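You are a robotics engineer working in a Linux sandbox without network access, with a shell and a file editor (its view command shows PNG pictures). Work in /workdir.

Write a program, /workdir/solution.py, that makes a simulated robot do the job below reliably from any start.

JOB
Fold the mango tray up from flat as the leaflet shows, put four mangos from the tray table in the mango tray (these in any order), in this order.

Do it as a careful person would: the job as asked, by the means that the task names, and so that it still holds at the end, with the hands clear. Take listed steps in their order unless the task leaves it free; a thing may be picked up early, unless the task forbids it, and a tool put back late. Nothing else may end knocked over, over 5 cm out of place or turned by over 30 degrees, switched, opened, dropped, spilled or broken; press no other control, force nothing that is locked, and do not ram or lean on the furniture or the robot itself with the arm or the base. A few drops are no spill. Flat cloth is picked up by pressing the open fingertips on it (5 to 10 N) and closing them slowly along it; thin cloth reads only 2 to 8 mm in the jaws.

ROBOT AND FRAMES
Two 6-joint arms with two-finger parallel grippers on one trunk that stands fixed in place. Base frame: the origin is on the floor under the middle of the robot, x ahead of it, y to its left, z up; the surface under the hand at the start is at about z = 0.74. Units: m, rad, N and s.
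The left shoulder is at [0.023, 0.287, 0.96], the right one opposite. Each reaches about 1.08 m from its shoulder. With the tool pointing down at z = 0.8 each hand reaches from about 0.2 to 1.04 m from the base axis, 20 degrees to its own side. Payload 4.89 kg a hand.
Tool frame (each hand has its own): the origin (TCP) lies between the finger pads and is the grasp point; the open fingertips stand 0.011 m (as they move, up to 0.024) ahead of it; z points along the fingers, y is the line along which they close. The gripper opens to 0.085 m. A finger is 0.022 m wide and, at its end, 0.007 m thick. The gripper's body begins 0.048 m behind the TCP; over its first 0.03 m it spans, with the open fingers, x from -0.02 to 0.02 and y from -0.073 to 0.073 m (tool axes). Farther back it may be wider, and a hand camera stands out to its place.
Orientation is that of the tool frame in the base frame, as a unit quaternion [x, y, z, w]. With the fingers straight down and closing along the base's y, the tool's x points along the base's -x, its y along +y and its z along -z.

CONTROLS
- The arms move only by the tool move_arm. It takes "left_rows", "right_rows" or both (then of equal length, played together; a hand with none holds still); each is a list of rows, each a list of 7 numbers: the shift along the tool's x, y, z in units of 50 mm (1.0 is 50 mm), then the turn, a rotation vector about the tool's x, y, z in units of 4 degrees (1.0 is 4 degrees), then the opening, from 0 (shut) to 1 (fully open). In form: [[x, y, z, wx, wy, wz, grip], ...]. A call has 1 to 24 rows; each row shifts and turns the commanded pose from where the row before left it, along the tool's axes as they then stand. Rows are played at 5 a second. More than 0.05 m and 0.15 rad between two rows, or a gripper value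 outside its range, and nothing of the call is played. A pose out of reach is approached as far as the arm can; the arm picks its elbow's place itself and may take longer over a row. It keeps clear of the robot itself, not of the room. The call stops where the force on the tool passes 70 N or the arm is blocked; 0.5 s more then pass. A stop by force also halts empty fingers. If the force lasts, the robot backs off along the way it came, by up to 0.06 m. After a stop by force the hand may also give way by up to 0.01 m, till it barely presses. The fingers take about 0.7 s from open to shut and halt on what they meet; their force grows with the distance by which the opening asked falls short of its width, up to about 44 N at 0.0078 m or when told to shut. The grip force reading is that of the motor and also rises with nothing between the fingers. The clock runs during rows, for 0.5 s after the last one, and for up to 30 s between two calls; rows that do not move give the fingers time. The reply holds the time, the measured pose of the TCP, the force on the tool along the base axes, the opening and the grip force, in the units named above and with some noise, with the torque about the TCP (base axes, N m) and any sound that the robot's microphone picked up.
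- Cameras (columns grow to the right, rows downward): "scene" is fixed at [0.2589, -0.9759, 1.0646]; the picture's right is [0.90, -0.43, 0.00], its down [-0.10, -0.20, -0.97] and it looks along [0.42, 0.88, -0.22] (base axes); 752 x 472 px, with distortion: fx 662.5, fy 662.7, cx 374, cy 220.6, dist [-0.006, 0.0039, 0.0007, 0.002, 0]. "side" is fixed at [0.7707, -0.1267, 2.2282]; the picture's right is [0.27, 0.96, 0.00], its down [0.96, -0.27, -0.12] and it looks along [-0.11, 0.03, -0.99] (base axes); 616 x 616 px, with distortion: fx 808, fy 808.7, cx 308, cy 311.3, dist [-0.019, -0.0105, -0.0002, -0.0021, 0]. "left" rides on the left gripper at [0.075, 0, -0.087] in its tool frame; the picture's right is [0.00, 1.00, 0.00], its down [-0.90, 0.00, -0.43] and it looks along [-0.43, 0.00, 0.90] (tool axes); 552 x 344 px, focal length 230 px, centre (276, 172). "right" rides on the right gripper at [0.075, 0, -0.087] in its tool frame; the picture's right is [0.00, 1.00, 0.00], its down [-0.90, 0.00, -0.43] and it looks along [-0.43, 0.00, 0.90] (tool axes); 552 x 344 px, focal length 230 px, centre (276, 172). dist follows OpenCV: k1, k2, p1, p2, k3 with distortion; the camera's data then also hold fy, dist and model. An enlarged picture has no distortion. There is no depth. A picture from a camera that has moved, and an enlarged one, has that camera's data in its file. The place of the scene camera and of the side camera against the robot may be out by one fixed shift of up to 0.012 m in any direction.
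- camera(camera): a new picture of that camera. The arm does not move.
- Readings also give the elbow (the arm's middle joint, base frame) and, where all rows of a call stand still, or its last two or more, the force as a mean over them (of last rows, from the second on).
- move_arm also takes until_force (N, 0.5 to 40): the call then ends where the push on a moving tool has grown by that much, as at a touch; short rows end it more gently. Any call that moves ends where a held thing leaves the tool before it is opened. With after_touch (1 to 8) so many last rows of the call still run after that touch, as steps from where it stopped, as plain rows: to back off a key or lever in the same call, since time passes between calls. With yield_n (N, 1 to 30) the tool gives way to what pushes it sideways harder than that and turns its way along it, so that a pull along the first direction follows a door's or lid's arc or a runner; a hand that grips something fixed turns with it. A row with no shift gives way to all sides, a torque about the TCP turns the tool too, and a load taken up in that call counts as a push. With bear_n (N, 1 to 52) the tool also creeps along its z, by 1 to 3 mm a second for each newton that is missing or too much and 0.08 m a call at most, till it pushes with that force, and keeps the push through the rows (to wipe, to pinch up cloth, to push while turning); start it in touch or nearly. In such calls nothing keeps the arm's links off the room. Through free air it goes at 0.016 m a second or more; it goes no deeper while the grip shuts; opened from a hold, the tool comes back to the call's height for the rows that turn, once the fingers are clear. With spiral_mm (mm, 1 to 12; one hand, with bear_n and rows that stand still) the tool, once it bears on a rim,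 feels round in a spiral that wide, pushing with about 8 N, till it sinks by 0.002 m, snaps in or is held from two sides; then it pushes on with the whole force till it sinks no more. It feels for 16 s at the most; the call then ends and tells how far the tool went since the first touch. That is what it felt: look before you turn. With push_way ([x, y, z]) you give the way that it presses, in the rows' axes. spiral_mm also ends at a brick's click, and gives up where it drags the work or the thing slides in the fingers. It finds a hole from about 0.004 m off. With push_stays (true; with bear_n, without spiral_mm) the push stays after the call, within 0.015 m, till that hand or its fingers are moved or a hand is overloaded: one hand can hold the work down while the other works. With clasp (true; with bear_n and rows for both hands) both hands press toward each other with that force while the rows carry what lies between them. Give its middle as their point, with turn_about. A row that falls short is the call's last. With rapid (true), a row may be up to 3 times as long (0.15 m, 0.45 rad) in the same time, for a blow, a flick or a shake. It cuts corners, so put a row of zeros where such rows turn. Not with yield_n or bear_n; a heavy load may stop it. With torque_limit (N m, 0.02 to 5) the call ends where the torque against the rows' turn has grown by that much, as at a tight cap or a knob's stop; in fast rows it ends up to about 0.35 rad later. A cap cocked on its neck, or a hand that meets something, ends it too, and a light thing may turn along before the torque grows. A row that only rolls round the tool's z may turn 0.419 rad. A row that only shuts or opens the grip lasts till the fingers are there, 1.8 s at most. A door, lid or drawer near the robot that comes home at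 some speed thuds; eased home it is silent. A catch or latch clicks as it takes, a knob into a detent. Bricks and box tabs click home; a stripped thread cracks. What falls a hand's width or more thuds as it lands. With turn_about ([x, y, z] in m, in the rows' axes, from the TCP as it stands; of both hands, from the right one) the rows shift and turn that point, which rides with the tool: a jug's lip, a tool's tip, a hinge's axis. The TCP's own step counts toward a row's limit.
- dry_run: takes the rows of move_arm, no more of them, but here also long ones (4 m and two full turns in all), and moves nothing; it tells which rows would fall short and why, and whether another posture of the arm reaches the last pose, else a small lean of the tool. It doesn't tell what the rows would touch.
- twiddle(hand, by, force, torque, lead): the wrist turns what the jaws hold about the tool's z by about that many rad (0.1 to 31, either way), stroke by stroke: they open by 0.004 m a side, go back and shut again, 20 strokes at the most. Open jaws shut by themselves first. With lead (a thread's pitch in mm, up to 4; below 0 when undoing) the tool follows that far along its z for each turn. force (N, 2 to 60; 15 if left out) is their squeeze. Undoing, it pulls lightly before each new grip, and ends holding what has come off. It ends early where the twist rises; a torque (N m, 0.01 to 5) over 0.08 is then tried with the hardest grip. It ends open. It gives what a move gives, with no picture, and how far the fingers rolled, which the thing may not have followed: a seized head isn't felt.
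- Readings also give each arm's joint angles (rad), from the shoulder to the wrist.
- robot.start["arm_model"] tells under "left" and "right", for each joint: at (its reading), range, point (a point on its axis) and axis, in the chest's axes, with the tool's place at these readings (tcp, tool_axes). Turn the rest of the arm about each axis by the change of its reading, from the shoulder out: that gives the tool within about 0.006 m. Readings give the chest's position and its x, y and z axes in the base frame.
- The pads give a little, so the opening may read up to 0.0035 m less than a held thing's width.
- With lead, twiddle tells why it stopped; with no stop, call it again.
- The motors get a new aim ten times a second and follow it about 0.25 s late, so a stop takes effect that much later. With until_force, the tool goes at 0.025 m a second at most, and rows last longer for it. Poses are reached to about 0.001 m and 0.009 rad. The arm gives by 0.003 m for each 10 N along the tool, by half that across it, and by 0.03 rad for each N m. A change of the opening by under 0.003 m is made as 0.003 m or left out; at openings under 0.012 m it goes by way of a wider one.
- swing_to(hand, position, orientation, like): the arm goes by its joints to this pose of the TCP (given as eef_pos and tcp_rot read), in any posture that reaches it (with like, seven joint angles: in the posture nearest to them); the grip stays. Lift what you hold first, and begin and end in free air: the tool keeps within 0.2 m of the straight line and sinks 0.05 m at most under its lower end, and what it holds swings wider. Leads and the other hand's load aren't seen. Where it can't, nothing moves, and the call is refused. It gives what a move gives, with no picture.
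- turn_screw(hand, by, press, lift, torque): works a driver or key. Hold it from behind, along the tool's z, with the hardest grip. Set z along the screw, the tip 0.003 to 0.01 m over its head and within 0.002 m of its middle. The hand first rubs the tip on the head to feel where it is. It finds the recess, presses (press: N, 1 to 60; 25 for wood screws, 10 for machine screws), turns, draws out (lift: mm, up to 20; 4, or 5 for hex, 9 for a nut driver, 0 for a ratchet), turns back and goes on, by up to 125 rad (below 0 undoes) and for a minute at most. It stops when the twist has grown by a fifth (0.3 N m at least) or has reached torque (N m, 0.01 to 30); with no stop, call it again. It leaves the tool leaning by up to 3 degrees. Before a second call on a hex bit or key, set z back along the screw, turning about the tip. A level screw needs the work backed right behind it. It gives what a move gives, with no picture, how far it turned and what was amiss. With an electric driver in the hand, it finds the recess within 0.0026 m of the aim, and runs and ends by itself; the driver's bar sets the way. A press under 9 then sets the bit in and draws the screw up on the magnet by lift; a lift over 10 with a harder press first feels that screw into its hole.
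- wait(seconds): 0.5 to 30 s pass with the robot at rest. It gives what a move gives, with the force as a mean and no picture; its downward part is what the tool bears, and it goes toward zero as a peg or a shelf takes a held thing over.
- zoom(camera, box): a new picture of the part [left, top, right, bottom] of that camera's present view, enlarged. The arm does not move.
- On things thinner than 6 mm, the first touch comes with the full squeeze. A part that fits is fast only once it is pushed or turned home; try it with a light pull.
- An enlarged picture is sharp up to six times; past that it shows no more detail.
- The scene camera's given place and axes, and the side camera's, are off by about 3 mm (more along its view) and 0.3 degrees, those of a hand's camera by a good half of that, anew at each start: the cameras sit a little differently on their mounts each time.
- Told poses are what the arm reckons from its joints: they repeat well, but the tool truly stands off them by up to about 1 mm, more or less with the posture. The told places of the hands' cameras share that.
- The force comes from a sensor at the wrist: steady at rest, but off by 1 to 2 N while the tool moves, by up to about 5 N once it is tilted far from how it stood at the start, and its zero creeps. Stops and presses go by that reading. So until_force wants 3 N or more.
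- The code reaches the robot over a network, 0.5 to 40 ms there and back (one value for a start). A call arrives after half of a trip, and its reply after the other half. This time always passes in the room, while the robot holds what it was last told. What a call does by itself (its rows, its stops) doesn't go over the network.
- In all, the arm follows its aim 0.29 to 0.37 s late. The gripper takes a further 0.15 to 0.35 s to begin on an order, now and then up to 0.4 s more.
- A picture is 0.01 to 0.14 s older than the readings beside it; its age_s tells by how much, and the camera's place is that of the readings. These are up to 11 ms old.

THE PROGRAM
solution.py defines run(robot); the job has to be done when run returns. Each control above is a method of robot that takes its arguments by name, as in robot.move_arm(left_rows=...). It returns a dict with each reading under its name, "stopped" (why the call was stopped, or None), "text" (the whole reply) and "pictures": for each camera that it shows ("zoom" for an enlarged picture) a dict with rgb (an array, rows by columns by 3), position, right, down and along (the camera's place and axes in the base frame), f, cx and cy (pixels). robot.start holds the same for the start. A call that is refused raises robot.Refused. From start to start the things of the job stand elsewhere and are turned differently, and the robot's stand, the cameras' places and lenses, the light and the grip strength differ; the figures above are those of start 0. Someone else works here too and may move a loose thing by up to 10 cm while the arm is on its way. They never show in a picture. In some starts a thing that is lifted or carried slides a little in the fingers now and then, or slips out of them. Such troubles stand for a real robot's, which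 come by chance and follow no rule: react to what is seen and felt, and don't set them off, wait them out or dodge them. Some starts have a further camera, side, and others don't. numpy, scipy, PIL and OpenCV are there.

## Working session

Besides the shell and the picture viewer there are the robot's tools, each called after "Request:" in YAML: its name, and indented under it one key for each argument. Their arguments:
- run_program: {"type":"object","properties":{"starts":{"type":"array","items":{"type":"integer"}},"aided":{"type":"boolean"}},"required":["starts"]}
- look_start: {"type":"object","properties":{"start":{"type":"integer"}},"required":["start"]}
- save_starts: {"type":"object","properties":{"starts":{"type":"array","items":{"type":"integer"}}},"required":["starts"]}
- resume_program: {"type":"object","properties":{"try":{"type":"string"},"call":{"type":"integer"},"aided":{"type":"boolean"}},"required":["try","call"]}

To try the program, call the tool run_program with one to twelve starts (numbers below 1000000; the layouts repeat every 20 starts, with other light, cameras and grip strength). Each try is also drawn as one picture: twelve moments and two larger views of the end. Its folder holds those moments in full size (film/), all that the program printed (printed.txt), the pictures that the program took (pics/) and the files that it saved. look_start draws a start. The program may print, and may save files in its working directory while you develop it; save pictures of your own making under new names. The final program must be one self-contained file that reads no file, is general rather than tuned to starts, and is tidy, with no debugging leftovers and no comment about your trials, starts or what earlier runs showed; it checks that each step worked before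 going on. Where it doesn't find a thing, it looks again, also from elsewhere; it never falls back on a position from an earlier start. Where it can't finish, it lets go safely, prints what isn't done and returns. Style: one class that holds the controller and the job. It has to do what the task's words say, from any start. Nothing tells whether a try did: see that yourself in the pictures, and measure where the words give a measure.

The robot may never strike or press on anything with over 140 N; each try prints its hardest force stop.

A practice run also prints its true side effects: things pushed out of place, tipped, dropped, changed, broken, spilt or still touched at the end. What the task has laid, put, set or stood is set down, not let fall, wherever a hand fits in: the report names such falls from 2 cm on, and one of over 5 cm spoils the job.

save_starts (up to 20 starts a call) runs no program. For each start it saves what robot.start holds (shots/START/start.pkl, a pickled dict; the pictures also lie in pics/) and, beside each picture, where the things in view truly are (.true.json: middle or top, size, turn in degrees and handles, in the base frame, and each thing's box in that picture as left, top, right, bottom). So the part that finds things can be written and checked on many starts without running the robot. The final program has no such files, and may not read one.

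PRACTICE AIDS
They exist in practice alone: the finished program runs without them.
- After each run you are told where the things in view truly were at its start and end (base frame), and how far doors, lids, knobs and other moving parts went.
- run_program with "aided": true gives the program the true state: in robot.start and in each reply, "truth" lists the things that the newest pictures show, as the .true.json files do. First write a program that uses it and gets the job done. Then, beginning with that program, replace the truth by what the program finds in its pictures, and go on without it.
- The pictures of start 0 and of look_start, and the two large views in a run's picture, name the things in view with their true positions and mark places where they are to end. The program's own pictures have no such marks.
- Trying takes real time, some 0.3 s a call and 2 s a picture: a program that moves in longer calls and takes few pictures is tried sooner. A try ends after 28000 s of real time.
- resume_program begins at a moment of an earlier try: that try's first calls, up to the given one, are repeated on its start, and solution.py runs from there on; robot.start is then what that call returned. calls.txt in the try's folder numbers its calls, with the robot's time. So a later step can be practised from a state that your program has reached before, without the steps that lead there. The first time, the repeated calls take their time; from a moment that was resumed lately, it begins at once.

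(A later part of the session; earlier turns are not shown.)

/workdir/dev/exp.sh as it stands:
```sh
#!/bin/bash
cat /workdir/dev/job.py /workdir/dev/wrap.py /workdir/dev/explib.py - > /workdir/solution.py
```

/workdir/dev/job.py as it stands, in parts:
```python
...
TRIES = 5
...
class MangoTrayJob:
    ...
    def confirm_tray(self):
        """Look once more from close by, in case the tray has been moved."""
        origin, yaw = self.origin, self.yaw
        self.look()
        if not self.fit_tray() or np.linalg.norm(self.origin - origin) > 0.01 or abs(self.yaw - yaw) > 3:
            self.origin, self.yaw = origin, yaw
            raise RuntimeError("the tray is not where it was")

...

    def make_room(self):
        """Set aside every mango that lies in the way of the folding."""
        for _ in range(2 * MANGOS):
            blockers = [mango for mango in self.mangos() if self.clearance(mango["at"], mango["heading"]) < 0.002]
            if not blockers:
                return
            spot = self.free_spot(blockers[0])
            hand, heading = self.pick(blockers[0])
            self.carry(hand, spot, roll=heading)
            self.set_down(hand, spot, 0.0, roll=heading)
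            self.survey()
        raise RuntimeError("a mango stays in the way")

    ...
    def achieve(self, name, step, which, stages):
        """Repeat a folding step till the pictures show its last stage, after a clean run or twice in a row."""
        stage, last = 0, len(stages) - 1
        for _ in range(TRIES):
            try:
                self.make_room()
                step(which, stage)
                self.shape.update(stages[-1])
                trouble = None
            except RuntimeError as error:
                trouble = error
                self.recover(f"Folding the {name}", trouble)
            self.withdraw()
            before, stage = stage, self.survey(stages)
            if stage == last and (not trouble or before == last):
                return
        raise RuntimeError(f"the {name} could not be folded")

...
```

View /tmp/s.png

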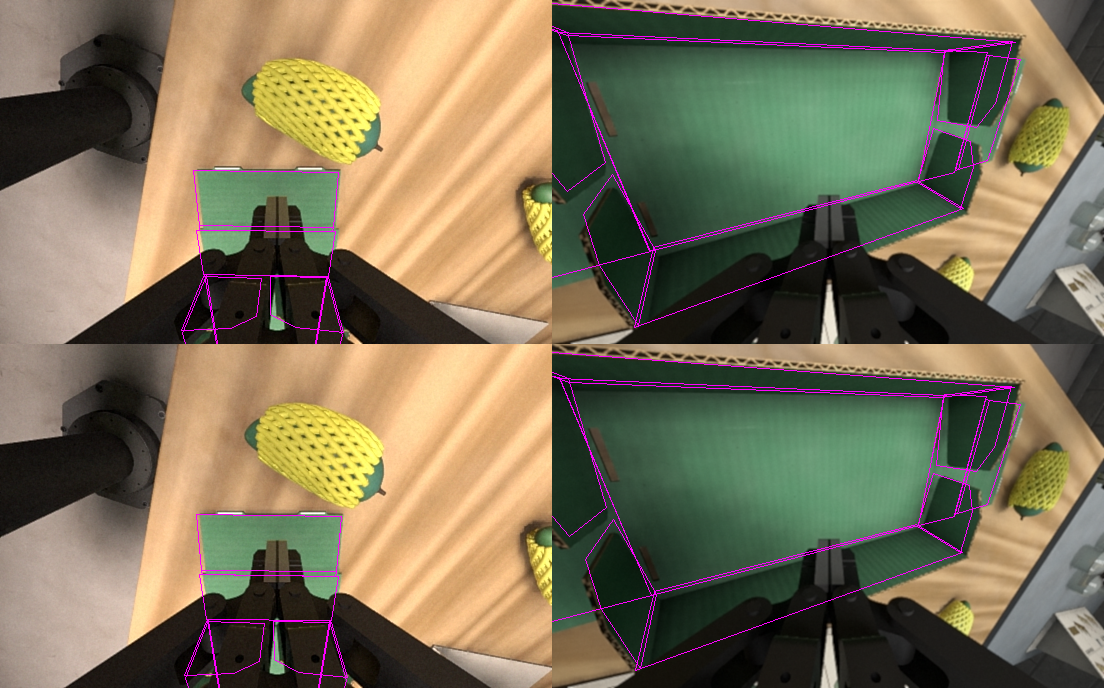

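```bash
cd /workdir; python3 - <<'E'
import glob,re,collections,numpy as np
D=collections.defaultdict(list)
for f in sorted(glob.glob('runs/0[3-7]*/log.txt')):
    if not re.search(r'/0(42|43|71)_',f): continue
    step=None; so=None; last=None
    for l in open(f):
        m=re.match(r'(raise_wall|fold_ears|fold_end) #\d+ t\d+ (-?\d)',l)
        if m: step=m[1]+m[2]
        m=re.match(r'\s+fit \w+ misfit (\S+) origin \[\s*(\S+)\s+(\S+)\s+\S+\s*\] yaw (\S+)',l)
        if m: last=np.array([float(m[2]),float(m[3]),float(m[4])])
        m=re.match(r'SURVEY.* o\[\s*(\S+)\s+(\S+)\s*\]/(\S+)',l)
        if m:
            so=np.array([float(m[1]),float(m[2]),float(m[3])]); t=re.search(r'tray\[\s*(-?\d+)\s+(-?\d+)',l); se=np.hypot(int(t[1]),int(t[2])) if t else np.nan
        if l.startswith('  confirm') and so is not None:
            t=re.search(r'tray\[\s*(-?\d+)\s+(-?\d+)',l)
            D[step].append((np.linalg.norm((last-so)[:2]),abs(last-so)[2],se,np.hypot(int(t[1]),int(t[2])) if t else np.nan)); so=None
for k,v in D.items():
    v=np.array(v); print(k,len(v),'diff mean/max',v[:,0].mean().round(1),v[:,0].max().round(1),'yaw max',v[:,1].max().round(1),'far err',np.nanmean(v[:,2]).round(1),np.nanmax(v[:,2]).round(1),'close err',np.nanmean(v[:,3]).round(1),np.nanmax(v[:,3]).round(1))
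E
```

```text
raise_wall1 14 diff mean/max 1.3 3.8 yaw max 0.6 far err 2.1 3.2 close err 2.6 4.1
raise_wall-1 17 diff mean/max 1.5 3.0 yaw max 0.3 far err 2.4 3.2 close err 2.0 2.2
fold_ears-1 14 diff mean/max 1.7 2.8 yaw max 0.5 far err 2.1 2.2 close err 1.4 2.8
fold_ears1 14 diff mean/max 1.7 3.7 yaw max 0.7 far err 1.6 2.2 close err 1.4 1.4
fold_end1 15 diff mean/max 1.9 3.7 yaw max 0.3 far err 1.6 2.2 close err 2.9 3.6
fold_end-1 28 diff mean/max 2.8 8.2 yaw max 1.1 far err 2.7 3.6 close err 2.4 4.0
```

```bash
cd /workdir; python3 - <<'E'
p='dev/job.py'; s=open(p).read()
def sub(a,b):
    global s
    assert s.count(a)==1,a
    s=s.replace(a,b)
sub("np.linalg.norm(self.origin - origin) > 0.01 or abs(self.yaw - yaw) > 3:","np.linalg.norm(self.origin - origin) > 0.02 or abs(self.yaw - yaw) > 5:")
sub('''    def make_room(self):
        """Set aside every mango that lies in the way of the folding."""''','''    def make_room(self, margin):
        """Set aside every mango that lies within a margin of the folding's way."""''')
sub('''mango["heading"]) < 0.002]''','''mango["heading"]) < margin]''')
sub('''        stage, last = 0, len(stages) - 1
        for _ in range(TRIES):
            try:
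                self.make_room()''','''        stage, last = 0, len(stages) - 1
        for margin in np.linspace(0.002, 0.018, TRIES):
            try:
                self.make_room(margin)''')
open(p,'w').write(s)
E
diff dev/job_v8.py dev/job.py; grep -n "make_room" dev/job.py; awk 'length>120' dev/job.py | wc -l; python3 -c "import ast;ast.parse(open('dev/job.py').read())"; cp dev/job.py dev/job_v9.py; cp dev/job.py solution.py; md5sum solution.py
```

```text
440c440
<         if not self.fit_tray() or np.linalg.norm(self.origin - origin) > 0.01 or abs(self.yaw - yaw) > 3:
---
>         if not self.fit_tray() or np.linalg.norm(self.origin - origin) > 0.02 or abs(self.yaw - yaw) > 5:
626,627c626,627
<     def make_room(self):
<         """Set aside every mango that lies in the way of the folding."""
---
>     def make_room(self, margin):
>         """Set aside every mango that lies within a margin of the folding's way."""
629c629
<             blockers = [mango for mango in self.mangos() if self.clearance(mango["at"], mango["heading"]) < 0.002]
---
>             blockers = [mango for mango in self.mangos() if self.clearance(mango["at"], mango["heading"]) < margin]
951c951
<         for _ in range(TRIES):
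---
>         for margin in np.linspace(0.002, 0.018, TRIES):
953c953
<                 self.make_room()
---
>                 self.make_room(margin)
626:    def make_room(self, margin):
953:                self.make_room(margin)
0
9e523a8005e7bfd42dc7113fe19ccae5  solution.py
```

Request:
run_program:
  starts: [170027,281131,392243,403361,514469,625573,736695,847702,958816,169918,270040,381152]

```text
start 170027: the program ran to its end; ended at 392 s after 246 calls; force stops 0; side effects: none; picture: runs/075_start170027/film.png
truly, at the start (base frame, m): mango tray middle [0.618, -0.008, 0.741], turned -69.0 degrees; mango middle [0.525, 0.337, 0.765], turned -3.0 degrees; mango tray inside top [0.622, -0.006, 0.743], turned -69.0 degrees; mango middle [0.721, -0.381, 0.765], turned 11.0 degrees; mango middle [0.539, -0.357, 0.765], turned 19.0 degrees; mango middle [0.808, 0.328, 0.765], turned -32.0 degrees; mango tray left back ear middle [0.655, 0.2, 0.741], turned to 0.0 degrees (shut 90.0, open 0.0); mango tray right front ear middle [0.582, -0.215, 0.741], turned to 0.0 degrees (shut 90.0, open 0.0); mango tray right wall top middle [0.699, -0.213, 0.741], turned to 0.0 degrees (shut 90.0, open 0.0); mango tray right outer wall middle [0.685, -0.178, 0.741], turned to 0.0 degrees (shut 90.0, open 0.0); mango tray right inner wall middle [0.712, -0.248, 0.741], turned to 0.0 degrees (shut 90.0, open 0.0); mango tray left outer wall middle [0.552, 0.163, 0.741], turned to 0.0 degrees (shut 90.0, open 0.0); mango tray left wall top middle [0.538, 0.198, 0.741], turned to 0.0 degrees (shut 90.0, open 0.0); mango tray left inner wall middle [0.525, 0.233, 0.741], turned to 0.0 degrees (shut 90.0, open 0.0); mango tray back wall middle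 [0.722, 0.033, 0.741], turned to 0.0 degrees (shut 90.0, open 0.0); mango tray right back ear middle [0.786, -0.135, 0.741], turned to 0.0 degrees (shut 90.0, open 0.0)
truly, at the end (base frame, m): mango tray middle [0.618, -0.009, 0.741], turned -68.0 degrees; mango middle [0.654, -0.114, 0.769], turned 21.0 degrees; mango tray inside top [0.622, -0.008, 0.743], turned -68.0 degrees; mango middle [0.576, 0.091, 0.768], turned 24.0 degrees; mango middle [0.635, -0.05, 0.769], turned 20.0 degrees; mango middle [0.604, 0.016, 0.768], turned 21.0 degrees; mango tray left wall top middle [0.565, 0.126, 0.811], turned to 88.8 degrees (shut 90.0, open 0.0); mango tray right wall top middle [0.672, -0.144, 0.81], turned to 92.7 degrees (shut 90.0, open 0.0); mango tray left inner wall middle [0.566, 0.122, 0.777], turned to 90.6 degrees (shut 90.0, open 0.0); mango tray left outer wall middle [0.563, 0.129, 0.776], turned to 89.6 degrees (shut 90.0, open 0.0); mango tray left back ear middle [0.604, 0.141, 0.775], turned to 89.6 degrees (shut 90.0, open 0.0); mango tray left front ear middle [0.526, 0.11, 0.775], turned to 89.6 degrees (shut 90.0, open 0.0); mango tray right front ear middle [0.632, -0.16, 0.775], turned to 89.6 degrees (shut 90.0, open 0.0); mango tray right inner wall middle [0.67, -0.141, 0.776], turned to 86.7 degrees (shut 90.0, open 0.0); mango tray right outer wall middle [0.673, -0.147, 0.776], turned to 89.6 degrees (shut 90.0, open 0.0); mango tray front wall middle [0.547, -0.038, 0.776], turned to 89.3 degrees (shut 90.0, open 0.0)
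truly, parts that move: mango tray left back ear turns from 90 (shut) to 0 (open) degrees: 0 at the start, -78.5 to 90.4 on the way, 89.6 at the end; mango tray right front ear turns from 90 (shut) to 0 (open) degrees: 0 at the start, -74.3 to 90 on the way, 89.6 at the end; mango tray right wall top turns from 90 (shut) to 0 (open) degrees: 0 at the start, -0.3 to 93.8 on the way, 92.7 at the end; mango tray right outer wall turns from 90 (shut) to 0 (open) degrees: 0 at the start, -0.4 to 90.4 on the way, 89.6 at the end; mango tray right inner wall turns from 90 (shut) to 0 (open) degrees: 0 at the start, -0.1 to 138.5 on the way, 86.7 at the end; mango tray left outer wall turns from 90 (shut) to 0 (open) degrees: 0 at the start, 0 to 90.4 on the way, 89.6 at the end; mango tray left wall top turns from 90 (shut) to 0 (open) degrees: 0 at the start, -0.3 to 90.4 on the way, 88.8 at the end; mango tray left inner wall turns from 90 (shut) to 0 (open) degrees: 0 at the start, 0 to 123 on the way, 90.6 at the end
The tray is folded and holds four mangos.

start 281131: the program ran to its end; ended at 424 s after 274 calls; force stops 0; side effects: none; picture: runs/075_start281131/film.png
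truly, at the start (base frame, m): mango tray middle [0.55, -0.036, 0.741], turned -104.0 degrees; mango middle [0.773, 0.346, 0.765], turned 32.0 degrees; mango tray inside top [0.554, -0.037, 0.743], turned -104.0 degrees; mango middle [0.712, -0.309, 0.765], turned -21.0 degrees; mango middle [0.523, 0.292, 0.765], turned -5.0 degrees; mango middle [0.525, -0.403, 0.765], turned -24.0 degrees; mango tray right back ear middle [0.614, -0.237, 0.741], turned to 0.0 degrees (shut 90.0, open 0.0); mango tray left inner wall middle [0.611, 0.215, 0.741], turned to 0.0 degrees (shut 90.0, open 0.0); mango tray left wall top middle [0.602, 0.178, 0.741], turned to 0.0 degrees (shut 90.0, open 0.0); mango tray left front ear middle [0.486, 0.165, 0.741], turned to 0.0 degrees (shut 90.0, open 0.0); mango tray left outer wall middle [0.593, 0.142, 0.741], turned to 0.0 degrees (shut 90.0, open 0.0); mango tray right wall top middle [0.498, -0.251, 0.741], turned to 0.0 degrees (shut 90.0, open 0.0); mango tray right outer wall middle [0.507, -0.214, 0.741], turned to 0.0 degrees (shut 90.0, open 0.0); mango tray right inner wall middle [0.489, -0.287, 0.741], turned to 0.0 degrees (shut 90.0, open 0.0); mango tray back wall middle [0.658, -0.062, 0.741], turned to 0.0 degrees (shut 90.0, open 0.0); mango tray left back ear middle [0.699, 0.113, 0.741], turned to 0.0 degrees (shut 90.0, open 0.0)
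truly, at the end (base frame, m): mango tray middle [0.551, -0.032, 0.741], turned -104.0 degrees; mango middle [0.572, 0.074, 0.769], turned -11.0 degrees; mango tray inside top [0.555, -0.033, 0.743], turned -104.0 degrees; mango middle [0.523, -0.138, 0.769], turned -15.0 degrees; mango middle [0.534, -0.079, 0.769], turned -15.0 degrees; mango middle [0.554, -0.001, 0.768], turned -15.0 degrees; mango tray right wall top middle [0.516, -0.173, 0.811], turned to 88.8 degrees (shut 90.0, open 0.0); mango tray left wall top middle [0.586, 0.109, 0.811], turned to 89.4 degrees (shut 90.0, open 0.0); mango tray right inner wall middle [0.517, -0.169, 0.777], turned to 90.6 degrees (shut 90.0, open 0.0); mango tray right outer wall middle [0.515, -0.176, 0.776], turned to 89.6 degrees (shut 90.0, open 0.0); mango tray right front ear middle [0.475, -0.163, 0.775], turned to 89.6 degrees (shut 90.0, open 0.0); mango tray left front ear middle [0.545, 0.119, 0.775], turned to 89.6 degrees (shut 90.0, open 0.0); mango tray right back ear middle [0.556, -0.183, 0.775], turned to 89.6 degrees (shut 90.0, open 0.0); mango tray left inner wall middle [0.585, 0.105, 0.777], turned to 90.0 degrees (shut 90.0, open 0.0); mango tray left outer wall middle [0.586, 0.112, 0.776], turned to 89.6 degrees (shut 90.0, open 0.0); mango tray front wall middle [0.476, -0.014, 0.776], turned to 89.3 degrees (shut 90.0, open 0.0)
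truly, parts that move: mango tray right back ear turns from 90 (shut) to 0 (open) degrees: 0 at the start, -78.8 to 90.1 on the way, 89.6 at the end; mango tray left inner wall turns from 90 (shut) to 0 (open) degrees: 0 at the start, 0 to 121.6 on the way, 90 at the end; mango tray left wall top turns from 90 (shut) to 0 (open) degrees: 0 at the start, -0.3 to 91.6 on the way, 89.4 at the end; mango tray left front ear turns from 90 (shut) to 0 (open) degrees: 0 at the start, -74.2 to 90 on the way, 89.6 at the end; mango tray left outer wall turns from 90 (shut) to 0 (open) degrees: 0 at the start, 0 to 90.4 on the way, 89.6 at the end; mango tray right wall top turns from 90 (shut) to 0 (open) degrees: 0 at the start, -0.5 to 90 on the way, 88.8 at the end; mango tray right outer wall turns from 90 (shut) to 0 (open) degrees: 0 at the start, -0.2 to 90.4 on the way, 89.6 at the end; mango tray right inner wall turns from 90 (shut) to 0 (open) degrees: 0 at the start, 0 to 138.7 on the way, 90.6 at the end
The tray is folded and holds four mangos.

start 392243: the program ran to its end; ended at 410 s after 257 calls; force stops 0; side effects: none; picture: runs/075_start392243/film.png
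truly, at the start (base frame, m): mango tray middle [0.68, 0.048, 0.741], turned -95.0 degrees; mango middle [0.898, 0.335, 0.765], turned 13.0 degrees; mango tray inside top [0.684, 0.048, 0.743], turned -95.0 degrees; mango middle [0.624, 0.394, 0.765], turned -23.0 degrees; mango middle [0.923, -0.288, 0.765], turned -28.0 degrees; mango middle [0.602, -0.387, 0.765], turned 20.0 degrees; mango tray right front ear middle [0.554, -0.121, 0.741], turned to 0.0 degrees (shut 90.0, open 0.0); mango tray right wall top middle [0.66, -0.171, 0.741], turned to 0.0 degrees (shut 90.0, open 0.0); mango tray right inner wall middle [0.656, -0.209, 0.741], turned to 0.0 degrees (shut 90.0, open 0.0); mango tray right outer wall middle [0.663, -0.134, 0.741], turned to 0.0 degrees (shut 90.0, open 0.0); mango tray left front ear middle [0.587, 0.238, 0.741], turned to 0.0 degrees (shut 90.0, open 0.0); mango tray front wall middle [0.569, 0.059, 0.741], turned to 0.0 degrees (shut 90.0, open 0.0); mango tray right back ear middle [0.773, -0.141, 0.741], turned to 0.0 degrees (shut 90.0, open 0.0); mango tray left outer wall middle [0.697, 0.231, 0.741], turned to 0.0 degrees (shut 90.0, open 0.0); mango tray left wall top middle [0.7, 0.268, 0.741], turned to 0.0 degrees (shut 90.0, open 0.0); mango tray left inner wall middle [0.704, 0.306, 0.741], turned to 0.0 degrees (shut 90.0, open 0.0)
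truly, at the end (base frame, m): mango tray middle [0.685, 0.049, 0.741], turned -95.0 degrees; mango middle [0.692, 0.157, 0.769], turned -1.0 degrees; mango tray inside top [0.689, 0.048, 0.743], turned -95.0 degrees; mango middle [0.673, -0.061, 0.769], turned -4.0 degrees; mango middle [0.686, 0.099, 0.768], turned -2.0 degrees; mango middle [0.679, 0.02, 0.768], turned -4.0 degrees; mango tray right wall top middle [0.672, -0.096, 0.811], turned to 85.2 degrees (shut 90.0, open 0.0); mango tray left wall top middle [0.698, 0.193, 0.811], turned to 87.5 degrees (shut 90.0, open 0.0); mango tray right inner wall middle [0.672, -0.092, 0.777], turned to 94.2 degrees (shut 90.0, open 0.0); mango tray right outer wall middle [0.671, -0.099, 0.776], turned to 89.6 degrees (shut 90.0, open 0.0); mango tray right front ear middle [0.63, -0.092, 0.775], turned to 89.6 degrees (shut 90.0, open 0.0); mango tray left front ear middle [0.656, 0.197, 0.775], turned to 89.6 degrees (shut 90.0, open 0.0); mango tray left inner wall middle [0.698, 0.189, 0.777], turned to 91.9 degrees (shut 90.0, open 0.0); mango tray left outer wall middle [0.698, 0.196, 0.776], turned to 89.6 degrees (shut 90.0, open 0.0); mango tray right back ear middle [0.714, -0.1, 0.775], turned to 89.6 degrees (shut 90.0, open 0.0); mango tray left back ear middle [0.74, 0.189, 0.775], turned to 89.6 degrees (shut 90.0, open 0.0)
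truly, parts that move: mango tray right front ear turns from 90 (shut) to 0 (open) degrees: 0 at the start, -76 to 90.1 on the way, 89.6 at the end; mango tray right wall top turns from 90 (shut) to 0 (open) degrees: 0 at the start, -0.4 to 86.9 on the way, 85.2 at the end; mango tray right inner wall turns from 90 (shut) to 0 (open) degrees: 0 at the start, 0 to 138.8 on the way, 94.2 at the end; mango tray right outer wall turns from 90 (shut) to 0 (open) degrees: 0 at the start, -0.2 to 90.4 on the way, 89.6 at the end; mango tray left front ear turns from 90 (shut) to 0 (open) degrees: 0 at the start, -76 to 90 on the way, 89.6 at the end; mango tray front wall turns from 90 (shut) to 0 (open) degrees: 0 at the start, 0 to 161.1 on the way, 89.3 at the end; mango tray right back ear turns from 90 (shut) to 0 (open) degrees: 0 at the start, -78 to 90.1 on the way, 89.6 at the end; mango tray left outer wall turns from 90 (shut) to 0 (open) degrees: 0 at the start, 0 to 90.4 on the way, 89.6 at the end
The tray is folded and holds four mangos.

start 403361: the program ran to its end; ended at 414 s after 259 calls; force stops 0; side effects: none; picture: runs/075_start403361/film.png
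truly, at the start (base frame, m): mango tray middle [0.58, 0.04, 0.741], turned 70.0 degrees; mango middle [0.69, -0.366, 0.765], turned 3.0 degrees; mango tray inside top [0.577, 0.042, 0.743], turned 70.0 degrees; mango middle [0.687, 0.398, 0.765], turned -21.0 degrees; mango middle [0.521, -0.361, 0.765], turned 14.0 degrees; mango middle [0.501, 0.413, 0.765], turned -44.0 degrees; mango tray left front ear middle [0.621, -0.166, 0.741], turned to 0.0 degrees (shut 90.0, open 0.0); mango tray right inner wall middle [0.67, 0.282, 0.741], turned to 0.0 degrees (shut 90.0, open 0.0); mango tray right wall top middle [0.657, 0.248, 0.741], turned to 0.0 degrees (shut 90.0, open 0.0); mango tray right outer wall middle [0.644, 0.212, 0.741], turned to 0.0 degrees (shut 90.0, open 0.0); mango tray left outer wall middle [0.517, -0.131, 0.741], turned to 0.0 degrees (shut 90.0, open 0.0); mango tray left wall top middle [0.503, -0.167, 0.741], turned to 0.0 degrees (shut 90.0, open 0.0); mango tray left inner wall middle [0.49, -0.202, 0.741], turned to 0.0 degrees (shut 90.0, open 0.0); mango tray right back ear middle [0.54, 0.247, 0.741], turned to 0.0 degrees (shut 90.0, open 0.0); mango tray front wall middle [0.684, 0.002, 0.741], turned to 0.0 degrees (shut 90.0, open 0.0); mango tray right front ear middle [0.746, 0.171, 0.741], turned to 0.0 degrees (shut 90.0, open 0.0)
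truly, at the end (base frame, m): mango tray middle [0.585, 0.044, 0.741], turned 69.0 degrees; mango middle [0.621, 0.144, 0.769], turned -11.0 degrees; mango tray inside top [0.581, 0.045, 0.743], turned 69.0 degrees; mango middle [0.54, -0.056, 0.769], turned -20.0 degrees; mango middle [0.606, 0.09, 0.769], turned -25.0 degrees; mango middle [0.569, 0.013, 0.768], turned -21.0 degrees; mango tray left wall top middle [0.532, -0.092, 0.811], turned to 88.8 degrees (shut 90.0, open 0.0); mango tray right wall top middle [0.637, 0.179, 0.811], turned to 87.3 degrees (shut 90.0, open 0.0); mango tray left inner wall middle [0.533, -0.088, 0.777], turned to 90.6 degrees (shut 90.0, open 0.0); mango tray left outer wall middle [0.531, -0.095, 0.776], turned to 89.6 degrees (shut 90.0, open 0.0); mango tray left front ear middle [0.571, -0.107, 0.775], turned to 89.6 degrees (shut 90.0, open 0.0); mango tray left back ear middle [0.493, -0.076, 0.775], turned to 89.6 degrees (shut 90.0, open 0.0); mango tray right back ear middle [0.598, 0.194, 0.775], turned to 89.6 degrees (shut 90.0, open 0.0); mango tray right inner wall middle [0.636, 0.176, 0.777], turned to 92.1 degrees (shut 90.0, open 0.0); mango tray right outer wall middle [0.638, 0.182, 0.776], turned to 89.6 degrees (shut 90.0, open 0.0); mango tray back wall middle [0.513, 0.072, 0.776], turned to 89.2 degrees (shut 90.0, open 0.0)
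truly, parts that move: mango tray left front ear turns from 90 (shut) to 0 (open) degrees: 0 at the start, -78.8 to 90 on the way, 89.6 at the end; mango tray right inner wall turns from 90 (shut) to 0 (open) degrees: 0 at the start, 0 to 124.9 on the way, 92.1 at the end; mango tray right wall top turns from 90 (shut) to 0 (open) degrees: 0 at the start, -0.2 to 88.5 on the way, 87.3 at the end; mango tray right outer wall turns from 90 (shut) to 0 (open) degrees: 0 at the start, 0 to 90.4 on the way, 89.6 at the end; mango tray left outer wall turns from 90 (shut) to 0 (open) degrees: 0 at the start, 0 to 90.4 on the way, 89.6 at the end; mango tray left wall top turns from 90 (shut) to 0 (open) degrees: 0 at the start, -0.3 to 89.9 on the way, 88.8 at the end; mango tray left inner wall turns from 90 (shut) to 0 (open) degrees: 0 at the start, 0 to 137.1 on the way, 90.6 at the end; mango tray right back ear turns from 90 (shut) to 0 (open) degrees: 0 at the start, -76 to 90 on the way, 89.6 at the end
The tray is folded and holds four mangos.

start 514469: the program ran to its end; ended at 403 s after 266 calls; force stops 1, the hardest at 70 N; side effects: none; picture: runs/075_start514469/film.png
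truly, at the start (base frame, m): mango tray middle [0.613, 0.007, 0.741], turned -65.0 degrees; mango middle [0.607, -0.433, 0.765], turned 3.0 degrees; mango tray inside top [0.616, 0.009, 0.743], turned -65.0 degrees; mango middle [0.701, 0.311, 0.765], turned -17.0 degrees; mango middle [0.831, -0.351, 0.765], turned -30.0 degrees; mango middle [0.545, 0.372, 0.765], turned -5.0 degrees; mango tray left back ear middle [0.634, 0.217, 0.741], turned to 0.0 degrees (shut 90.0, open 0.0); mango tray left wall top middle [0.518, 0.207, 0.741], turned to 0.0 degrees (shut 90.0, open 0.0); mango tray left outer wall middle [0.534, 0.172, 0.741], turned to 0.0 degrees (shut 90.0, open 0.0); mango tray left inner wall middle [0.501, 0.24, 0.741], turned to 0.0 degrees (shut 90.0, open 0.0); mango tray right front ear middle [0.591, -0.202, 0.741], turned to 0.0 degrees (shut 90.0, open 0.0); mango tray left front ear middle [0.436, 0.122, 0.741], turned to 0.0 degrees (shut 90.0, open 0.0); mango tray front wall middle [0.512, -0.041, 0.741], turned to 0.0 degrees (shut 90.0, open 0.0); mango tray right outer wall middle [0.691, -0.158, 0.741], turned to 0.0 degrees (shut 90.0, open 0.0); mango tray right wall top middle [0.708, -0.192, 0.741], turned to 0.0 degrees (shut 90.0, open 0.0); mango tray back wall middle [0.713, 0.055, 0.741], turned to 0.0 degrees (shut 90.0, open 0.0)
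truly, at the end (base frame, m): mango tray middle [0.623, 0.007, 0.741], turned -64.0 degrees; mango middle [0.572, 0.104, 0.768], turned 29.0 degrees; mango tray inside top [0.627, 0.009, 0.743], turned -64.0 degrees; mango middle [0.671, -0.092, 0.769], turned 27.0 degrees; mango middle [0.599, 0.051, 0.768], turned 29.0 degrees; mango middle [0.633, -0.025, 0.768], turned 28.0 degrees; mango tray left wall top middle [0.559, 0.137, 0.811], turned to 87.6 degrees (shut 90.0, open 0.0); mango tray right wall top middle [0.688, -0.123, 0.811], turned to 85.5 degrees (shut 90.0, open 0.0); mango tray left inner wall middle [0.561, 0.134, 0.777], turned to 91.8 degrees (shut 90.0, open 0.0); mango tray left outer wall middle [0.557, 0.14, 0.776], turned to 89.6 degrees (shut 90.0, open 0.0); mango tray left back ear middle [0.597, 0.156, 0.775], turned to 89.6 degrees (shut 90.0, open 0.0); mango tray right front ear middle [0.65, -0.141, 0.775], turned to 89.6 degrees (shut 90.0, open 0.0); mango tray left front ear middle [0.521, 0.119, 0.775], turned to 89.6 degrees (shut 90.0, open 0.0); mango tray right inner wall middle [0.686, -0.119, 0.777], turned to 93.9 degrees (shut 90.0, open 0.0); mango tray front wall middle [0.554, -0.027, 0.776], turned to 89.3 degrees (shut 90.0, open 0.0); mango tray right outer wall middle [0.689, -0.126, 0.776], turned to 89.6 degrees (shut 90.0, open 0.0)
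truly, parts that move: mango tray left back ear turns from 90 (shut) to 0 (open) degrees: 0 at the start, -78.7 to 90 on the way, 89.6 at the end; mango tray left wall top turns from 90 (shut) to 0 (open) degrees: 0 at the start, -0.4 to 88.7 on the way, 87.6 at the end; mango tray left outer wall turns from 90 (shut) to 0 (open) degrees: 0 at the start, 0 to 90.4 on the way, 89.6 at the end; mango tray left inner wall turns from 90 (shut) to 0 (open) degrees: 0 at the start, 0 to 128.9 on the way, 91.8 at the end; mango tray right front ear turns from 90 (shut) to 0 (open) degrees: 0 at the start, -78.8 to 90 on the way, 89.6 at the end; mango tray left front ear turns from 90 (shut) to 0 (open) degrees: 0 at the start, -78.8 to 90.2 on the way, 89.6 at the end; mango tray front wall turns from 90 (shut) to 0 (open) degrees: 0 at the start, 0 to 162.2 on the way, 89.3 at the end; mango tray right outer wall turns from 90 (shut) to 0 (open) degrees: 0 at the start, -0.3 to 90.4 on the way, 89.6 at the end
The tray is folded and holds four mangos.

start 625573: the program ran to its end; ended at 417 s after 263 calls; force stops 0; side effects: none; picture: runs/075_start625573/film.png
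truly, at the start (base frame, m): mango tray middle [0.572, -0.054, 0.741], turned -116.0 degrees; mango middle [0.54, -0.45, 0.765], turned 22.0 degrees; mango tray inside top [0.576, -0.056, 0.743], turned -116.0 degrees; mango middle [0.548, 0.259, 0.765], turned -4.0 degrees; mango middle [0.724, -0.425, 0.765], turned -5.0 degrees; mango middle [0.748, 0.352, 0.765], turned 3.0 degrees; mango tray right back ear middle [0.592, -0.264, 0.741], turned to 0.0 degrees (shut 90.0, open 0.0); mango tray right inner wall middle [0.459, -0.286, 0.741], turned to 0.0 degrees (shut 90.0, open 0.0); mango tray right wall top middle [0.476, -0.253, 0.741], turned to 0.0 degrees (shut 90.0, open 0.0); mango tray right outer wall middle [0.492, -0.218, 0.741], turned to 0.0 degrees (shut 90.0, open 0.0); mango tray left front ear middle [0.553, 0.156, 0.741], turned to 0.0 degrees (shut 90.0, open 0.0); mango tray right front ear middle [0.395, -0.168, 0.741], turned to 0.0 degrees (shut 90.0, open 0.0); mango tray left wall top middle [0.669, 0.145, 0.741], turned to 0.0 degrees (shut 90.0, open 0.0); mango tray back wall middle [0.672, -0.103, 0.741], turned to 0.0 degrees (shut 90.0, open 0.0); mango tray left outer wall middle [0.653, 0.11, 0.741], turned to 0.0 degrees (shut 90.0, open 0.0); mango tray left inner wall middle [0.686, 0.178, 0.741], turned to 0.0 degrees (shut 90.0, open 0.0)
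truly, at the end (base frame, m): mango tray middle [0.579, -0.051, 0.741], turned -115.0 degrees; mango middle [0.622, 0.049, 0.769], turned -23.0 degrees; mango tray inside top [0.583, -0.052, 0.743], turned -115.0 degrees; mango middle [0.527, -0.148, 0.769], turned -24.0 degrees; mango middle [0.556, -0.094, 0.769], turned -27.0 degrees; mango middle [0.587, -0.026, 0.768], turned -25.0 degrees; mango tray right wall top middle [0.518, -0.182, 0.811], turned to 86.9 degrees (shut 90.0, open 0.0); mango tray left wall top middle [0.64, 0.081, 0.81], turned to 91.2 degrees (shut 90.0, open 0.0); mango tray right inner wall middle [0.519, -0.179, 0.777], turned to 92.5 degrees (shut 90.0, open 0.0); mango tray right outer wall middle [0.516, -0.185, 0.776], turned to 89.6 degrees (shut 90.0, open 0.0); mango tray right back ear middle [0.556, -0.2, 0.775], turned to 89.6 degrees (shut 90.0, open 0.0); mango tray right front ear middle [0.48, -0.164, 0.775], turned to 89.6 degrees (shut 90.0, open 0.0); mango tray left front ear middle [0.602, 0.099, 0.775], turned to 89.6 degrees (shut 90.0, open 0.0); mango tray front wall middle [0.509, -0.018, 0.776], turned to 89.3 degrees (shut 90.0, open 0.0); mango tray left inner wall middle [0.639, 0.078, 0.776], turned to 88.2 degrees (shut 90.0, open 0.0); mango tray left outer wall middle [0.642, 0.084, 0.776], turned to 89.6 degrees (shut 90.0, open 0.0)
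truly, parts that move: mango tray right back ear turns from 90 (shut) to 0 (open) degrees: 0 at the start, -78.9 to 90.1 on the way, 89.6 at the end; mango tray right inner wall turns from 90 (shut) to 0 (open) degrees: 0 at the start, 0 to 138.1 on the way, 92.5 at the end; mango tray right wall top turns from 90 (shut) to 0 (open) degrees: 0 at the start, -0.4 to 87.9 on the way, 86.9 at the end; mango tray right outer wall turns from 90 (shut) to 0 (open) degrees: 0 at the start, -1 to 90.4 on the way, 89.6 at the end; mango tray left front ear turns from 90 (shut) to 0 (open) degrees: 0 at the start, -75.6 to 90 on the way, 89.6 at the end; mango tray right front ear turns from 90 (shut) to 0 (open) degrees: 0 at the start, -75.6 to 90.1 on the way, 89.6 at the end; mango tray left wall top turns from 90 (shut) to 0 (open) degrees: 0 at the start, -0.4 to 93.8 on the way, 91.2 at the end; mango tray back wall turns from 90 (shut) to 0 (open) degrees: 0 at the start, 0 to 161.8 on the way, 89.3 at the end
The tray is folded and holds four mangos.

start 736695: the program ran to its end; ended at 463 s after 289 calls; force stops 0; side effects: none; picture: runs/075_start736695/film.png
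truly, at the start (base frame, m): mango tray middle [0.518, -0.058, 0.741], turned -68.0 degrees; mango middle [0.533, 0.365, 0.765], turned -23.0 degrees; mango tray inside top [0.521, -0.057, 0.743], turned -68.0 degrees; mango middle [0.68, -0.389, 0.765], turned -12.0 degrees; mango middle [0.461, 0.251, 0.765], turned -3.0 degrees; mango middle [0.482, -0.468, 0.765], turned -4.0 degrees; mango tray right outer wall middle [0.585, -0.228, 0.742], turned to 0.0 degrees (shut 90.0, open 0.0); mango tray right wall top middle [0.599, -0.263, 0.742], turned to -0.0 degrees (shut 90.0, open 0.0); mango tray right inner wall middle [0.613, -0.298, 0.742], turned to -0.0 degrees (shut 90.0, open 0.0); mango tray right front ear middle [0.482, -0.266, 0.742], turned to 0.0 degrees (shut 90.0, open 0.0); mango tray right back ear middle [0.686, -0.184, 0.742], turned to 0.0 degrees (shut 90.0, open 0.0); mango tray left back ear middle [0.553, 0.15, 0.741], turned to -0.0 degrees (shut 90.0, open 0.0); mango tray front wall middle [0.414, -0.099, 0.741], turned to 0.0 degrees (shut 90.0, open 0.0); mango tray back wall middle [0.621, -0.017, 0.741], turned to -0.0 degrees (shut 90.0, open 0.0); mango tray left wall top middle [0.436, 0.147, 0.742], turned to 0.0 degrees (shut 90.0, open 0.0); mango tray left inner wall middle [0.422, 0.182, 0.742], turned to 0.0 degrees (shut 90.0, open 0.0)
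truly, at the end (base frame, m): mango tray middle [0.52, -0.058, 0.741], turned -68.0 degrees; mango middle [0.476, 0.042, 0.768], turned 25.0 degrees; mango tray inside top [0.524, -0.057, 0.743], turned -68.0 degrees; mango middle [0.561, -0.161, 0.768], turned 23.0 degrees; mango middle [0.534, -0.107, 0.769], turned 21.0 degrees; mango middle [0.504, -0.031, 0.768], turned 22.0 degrees; mango tray left wall top middle [0.464, 0.076, 0.811], turned to 87.8 degrees (shut 90.0, open 0.0); mango tray right wall top middle [0.575, -0.193, 0.811], turned to 88.3 degrees (shut 90.0, open 0.0); mango tray left inner wall middle [0.466, 0.072, 0.777], turned to 91.6 degrees (shut 90.0, open 0.0); mango tray left outer wall middle [0.463, 0.079, 0.776], turned to 89.6 degrees (shut 90.0, open 0.0); mango tray left back ear middle [0.503, 0.092, 0.775], turned to 89.6 degrees (shut 90.0, open 0.0); mango tray left front ear middle [0.426, 0.06, 0.775], turned to 89.6 degrees (shut 90.0, open 0.0); mango tray right front ear middle [0.537, -0.208, 0.775], turned to 89.6 degrees (shut 90.0, open 0.0); mango tray right inner wall middle [0.574, -0.189, 0.777], turned to 91.1 degrees (shut 90.0, open 0.0); mango tray right outer wall middle [0.577, -0.196, 0.776], turned to 89.6 degrees (shut 90.0, open 0.0); mango tray front wall middle [0.449, -0.088, 0.776], turned to 89.3 degrees (shut 90.0, open 0.0)
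truly, parts that move: mango tray right outer wall turns from 90 (shut) to 0 (open) degrees: 0 at the start, -0.3 to 90.5 on the way, 89.6 at the end; mango tray right wall top turns from 90 (shut) to 0 (open) degrees: -0 at the start, -0.2 to 89.4 on the way, 88.3 at the end; mango tray right inner wall turns from 90 (shut) to 0 (open) degrees: -0 at the start, -0 to 138.2 on the way, 91.1 at the end; mango tray right front ear turns from 90 (shut) to 0 (open) degrees: 0 at the start, -77.1 to 90.1 on the way, 89.6 at the end; mango tray right back ear turns from 90 (shut) to 0 (open) degrees: 0 at the start, -41.1 to 90.1 on the way, 89.6 at the end; mango tray left back ear turns from 90 (shut) to 0 (open) degrees: -0 at the start, -41.1 to 90.8 on the way, 89.6 at the end; mango tray front wall turns from 90 (shut) to 0 (open) degrees: 0 at the start, 0 to 161.6 on the way, 89.3 at the end; mango tray back wall turns from 90 (shut) to 0 (open) degrees: -0 at the start, -0 to 152.1 on the way, 89.3 at the end
The tray is folded and holds four mangos.

start 847702: the program ran to its end; ended at 521 s after 320 calls; force stops 0; side effects: none; picture: runs/075_start847702/film.png
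truly, at the start (base frame, m): mango tray middle [0.759, 0.056, 0.741], turned -83.0 degrees; mango middle [0.628, -0.215, 0.765], turned 2.0 degrees; mango tray inside top [0.763, 0.057, 0.743], turned -83.0 degrees; mango middle [0.654, 0.41, 0.765], turned -12.0 degrees; mango middle [0.91, -0.231, 0.765], turned -33.0 degrees; mango middle [0.836, 0.372, 0.765], turned 12.0 degrees; mango tray right front ear middle [0.673, -0.136, 0.741], turned to 0.0 degrees (shut 90.0, open 0.0); mango tray left inner wall middle [0.725, 0.312, 0.741], turned to 0.0 degrees (shut 90.0, open 0.0); mango tray left wall top middle [0.73, 0.275, 0.741], turned to 0.0 degrees (shut 90.0, open 0.0); mango tray left front ear middle [0.627, 0.221, 0.741], turned to 0.0 degrees (shut 90.0, open 0.0); mango tray right inner wall middle [0.792, -0.2, 0.741], turned to 0.0 degrees (shut 90.0, open 0.0); mango tray right wall top middle [0.787, -0.163, 0.741], turned to 0.0 degrees (shut 90.0, open 0.0); mango tray left outer wall middle [0.735, 0.238, 0.741], turned to 0.0 degrees (shut 90.0, open 0.0); mango tray right outer wall middle [0.782, -0.125, 0.741], turned to 0.0 degrees (shut 90.0, open 0.0); mango tray left back ear middle [0.844, 0.249, 0.741], turned to 0.0 degrees (shut 90.0, open 0.0); mango tray front wall middle [0.648, 0.042, 0.741], turned to 0.0 degrees (shut 90.0, open 0.0)
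truly, at the end (base frame, m): mango tray middle [0.765, 0.057, 0.741], turned -82.0 degrees; mango middle [0.759, 0.085, 0.768], turned 9.0 degrees; mango tray inside top [0.769, 0.057, 0.743], turned -82.0 degrees; mango middle [0.747, 0.164, 0.769], turned 8.0 degrees; mango middle [0.769, 0.007, 0.769], turned 6.0 degrees; mango middle [0.774, -0.053, 0.769], turned 6.0 degrees; mango tray left wall top middle [0.745, 0.2, 0.811], turned to 86.8 degrees (shut 90.0, open 0.0); mango tray right wall top middle [0.784, -0.087, 0.811], turned to 87.0 degrees (shut 90.0, open 0.0); mango tray left inner wall middle [0.746, 0.197, 0.777], turned to 92.6 degrees (shut 90.0, open 0.0); mango tray left outer wall middle [0.745, 0.204, 0.776], turned to 89.6 degrees (shut 90.0, open 0.0); mango tray right front ear middle [0.743, -0.093, 0.775], turned to 89.6 degrees (shut 90.0, open 0.0); mango tray left front ear middle [0.704, 0.195, 0.775], turned to 89.6 degrees (shut 90.0, open 0.0); mango tray right inner wall middle [0.784, -0.084, 0.777], turned to 92.4 degrees (shut 90.0, open 0.0); mango tray right outer wall middle [0.785, -0.091, 0.776], turned to 89.6 degrees (shut 90.0, open 0.0); mango tray left back ear middle [0.787, 0.206, 0.775], turned to 89.6 degrees (shut 90.0, open 0.0); mango tray right back ear middle [0.826, -0.082, 0.775], turned to 89.6 degrees (shut 90.0, open 0.0)
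truly, parts that move: mango tray right front ear turns from 90 (shut) to 0 (open) degrees: 0 at the start, -72.5 to 90 on the way, 89.6 at the end; mango tray left inner wall turns from 90 (shut) to 0 (open) degrees: 0 at the start, 0 to 122.1 on the way, 92.6 at the end; mango tray left wall top turns from 90 (shut) to 0 (open) degrees: 0 at the start, -0.6 to 89.2 on the way, 86.8 at the end; mango tray left front ear turns from 90 (shut) to 0 (open) degrees: 0 at the start, -72.5 to 90.6 on the way, 89.6 at the end; mango tray right inner wall turns from 90 (shut) to 0 (open) degrees: 0 at the start, 0 to 136.7 on the way, 92.4 at the end; mango tray right wall top turns from 90 (shut) to 0 (open) degrees: 0 at the start, -0.4 to 88.1 on the way, 87 at the end; mango tray left outer wall turns from 90 (shut) to 0 (open) degrees: 0 at the start, 0 to 90.4 on the way, 89.6 at the end; mango tray right outer wall turns from 90 (shut) to 0 (open) degrees: 0 at the start, -0.5 to 90.4 on the way, 89.6 at the end
The tray is folded and holds four mangos.

start 958816: the program ran to its end; ended at 436 s after 277 calls; force stops 0; side effects: none; picture: runs/075_start958816/film.png
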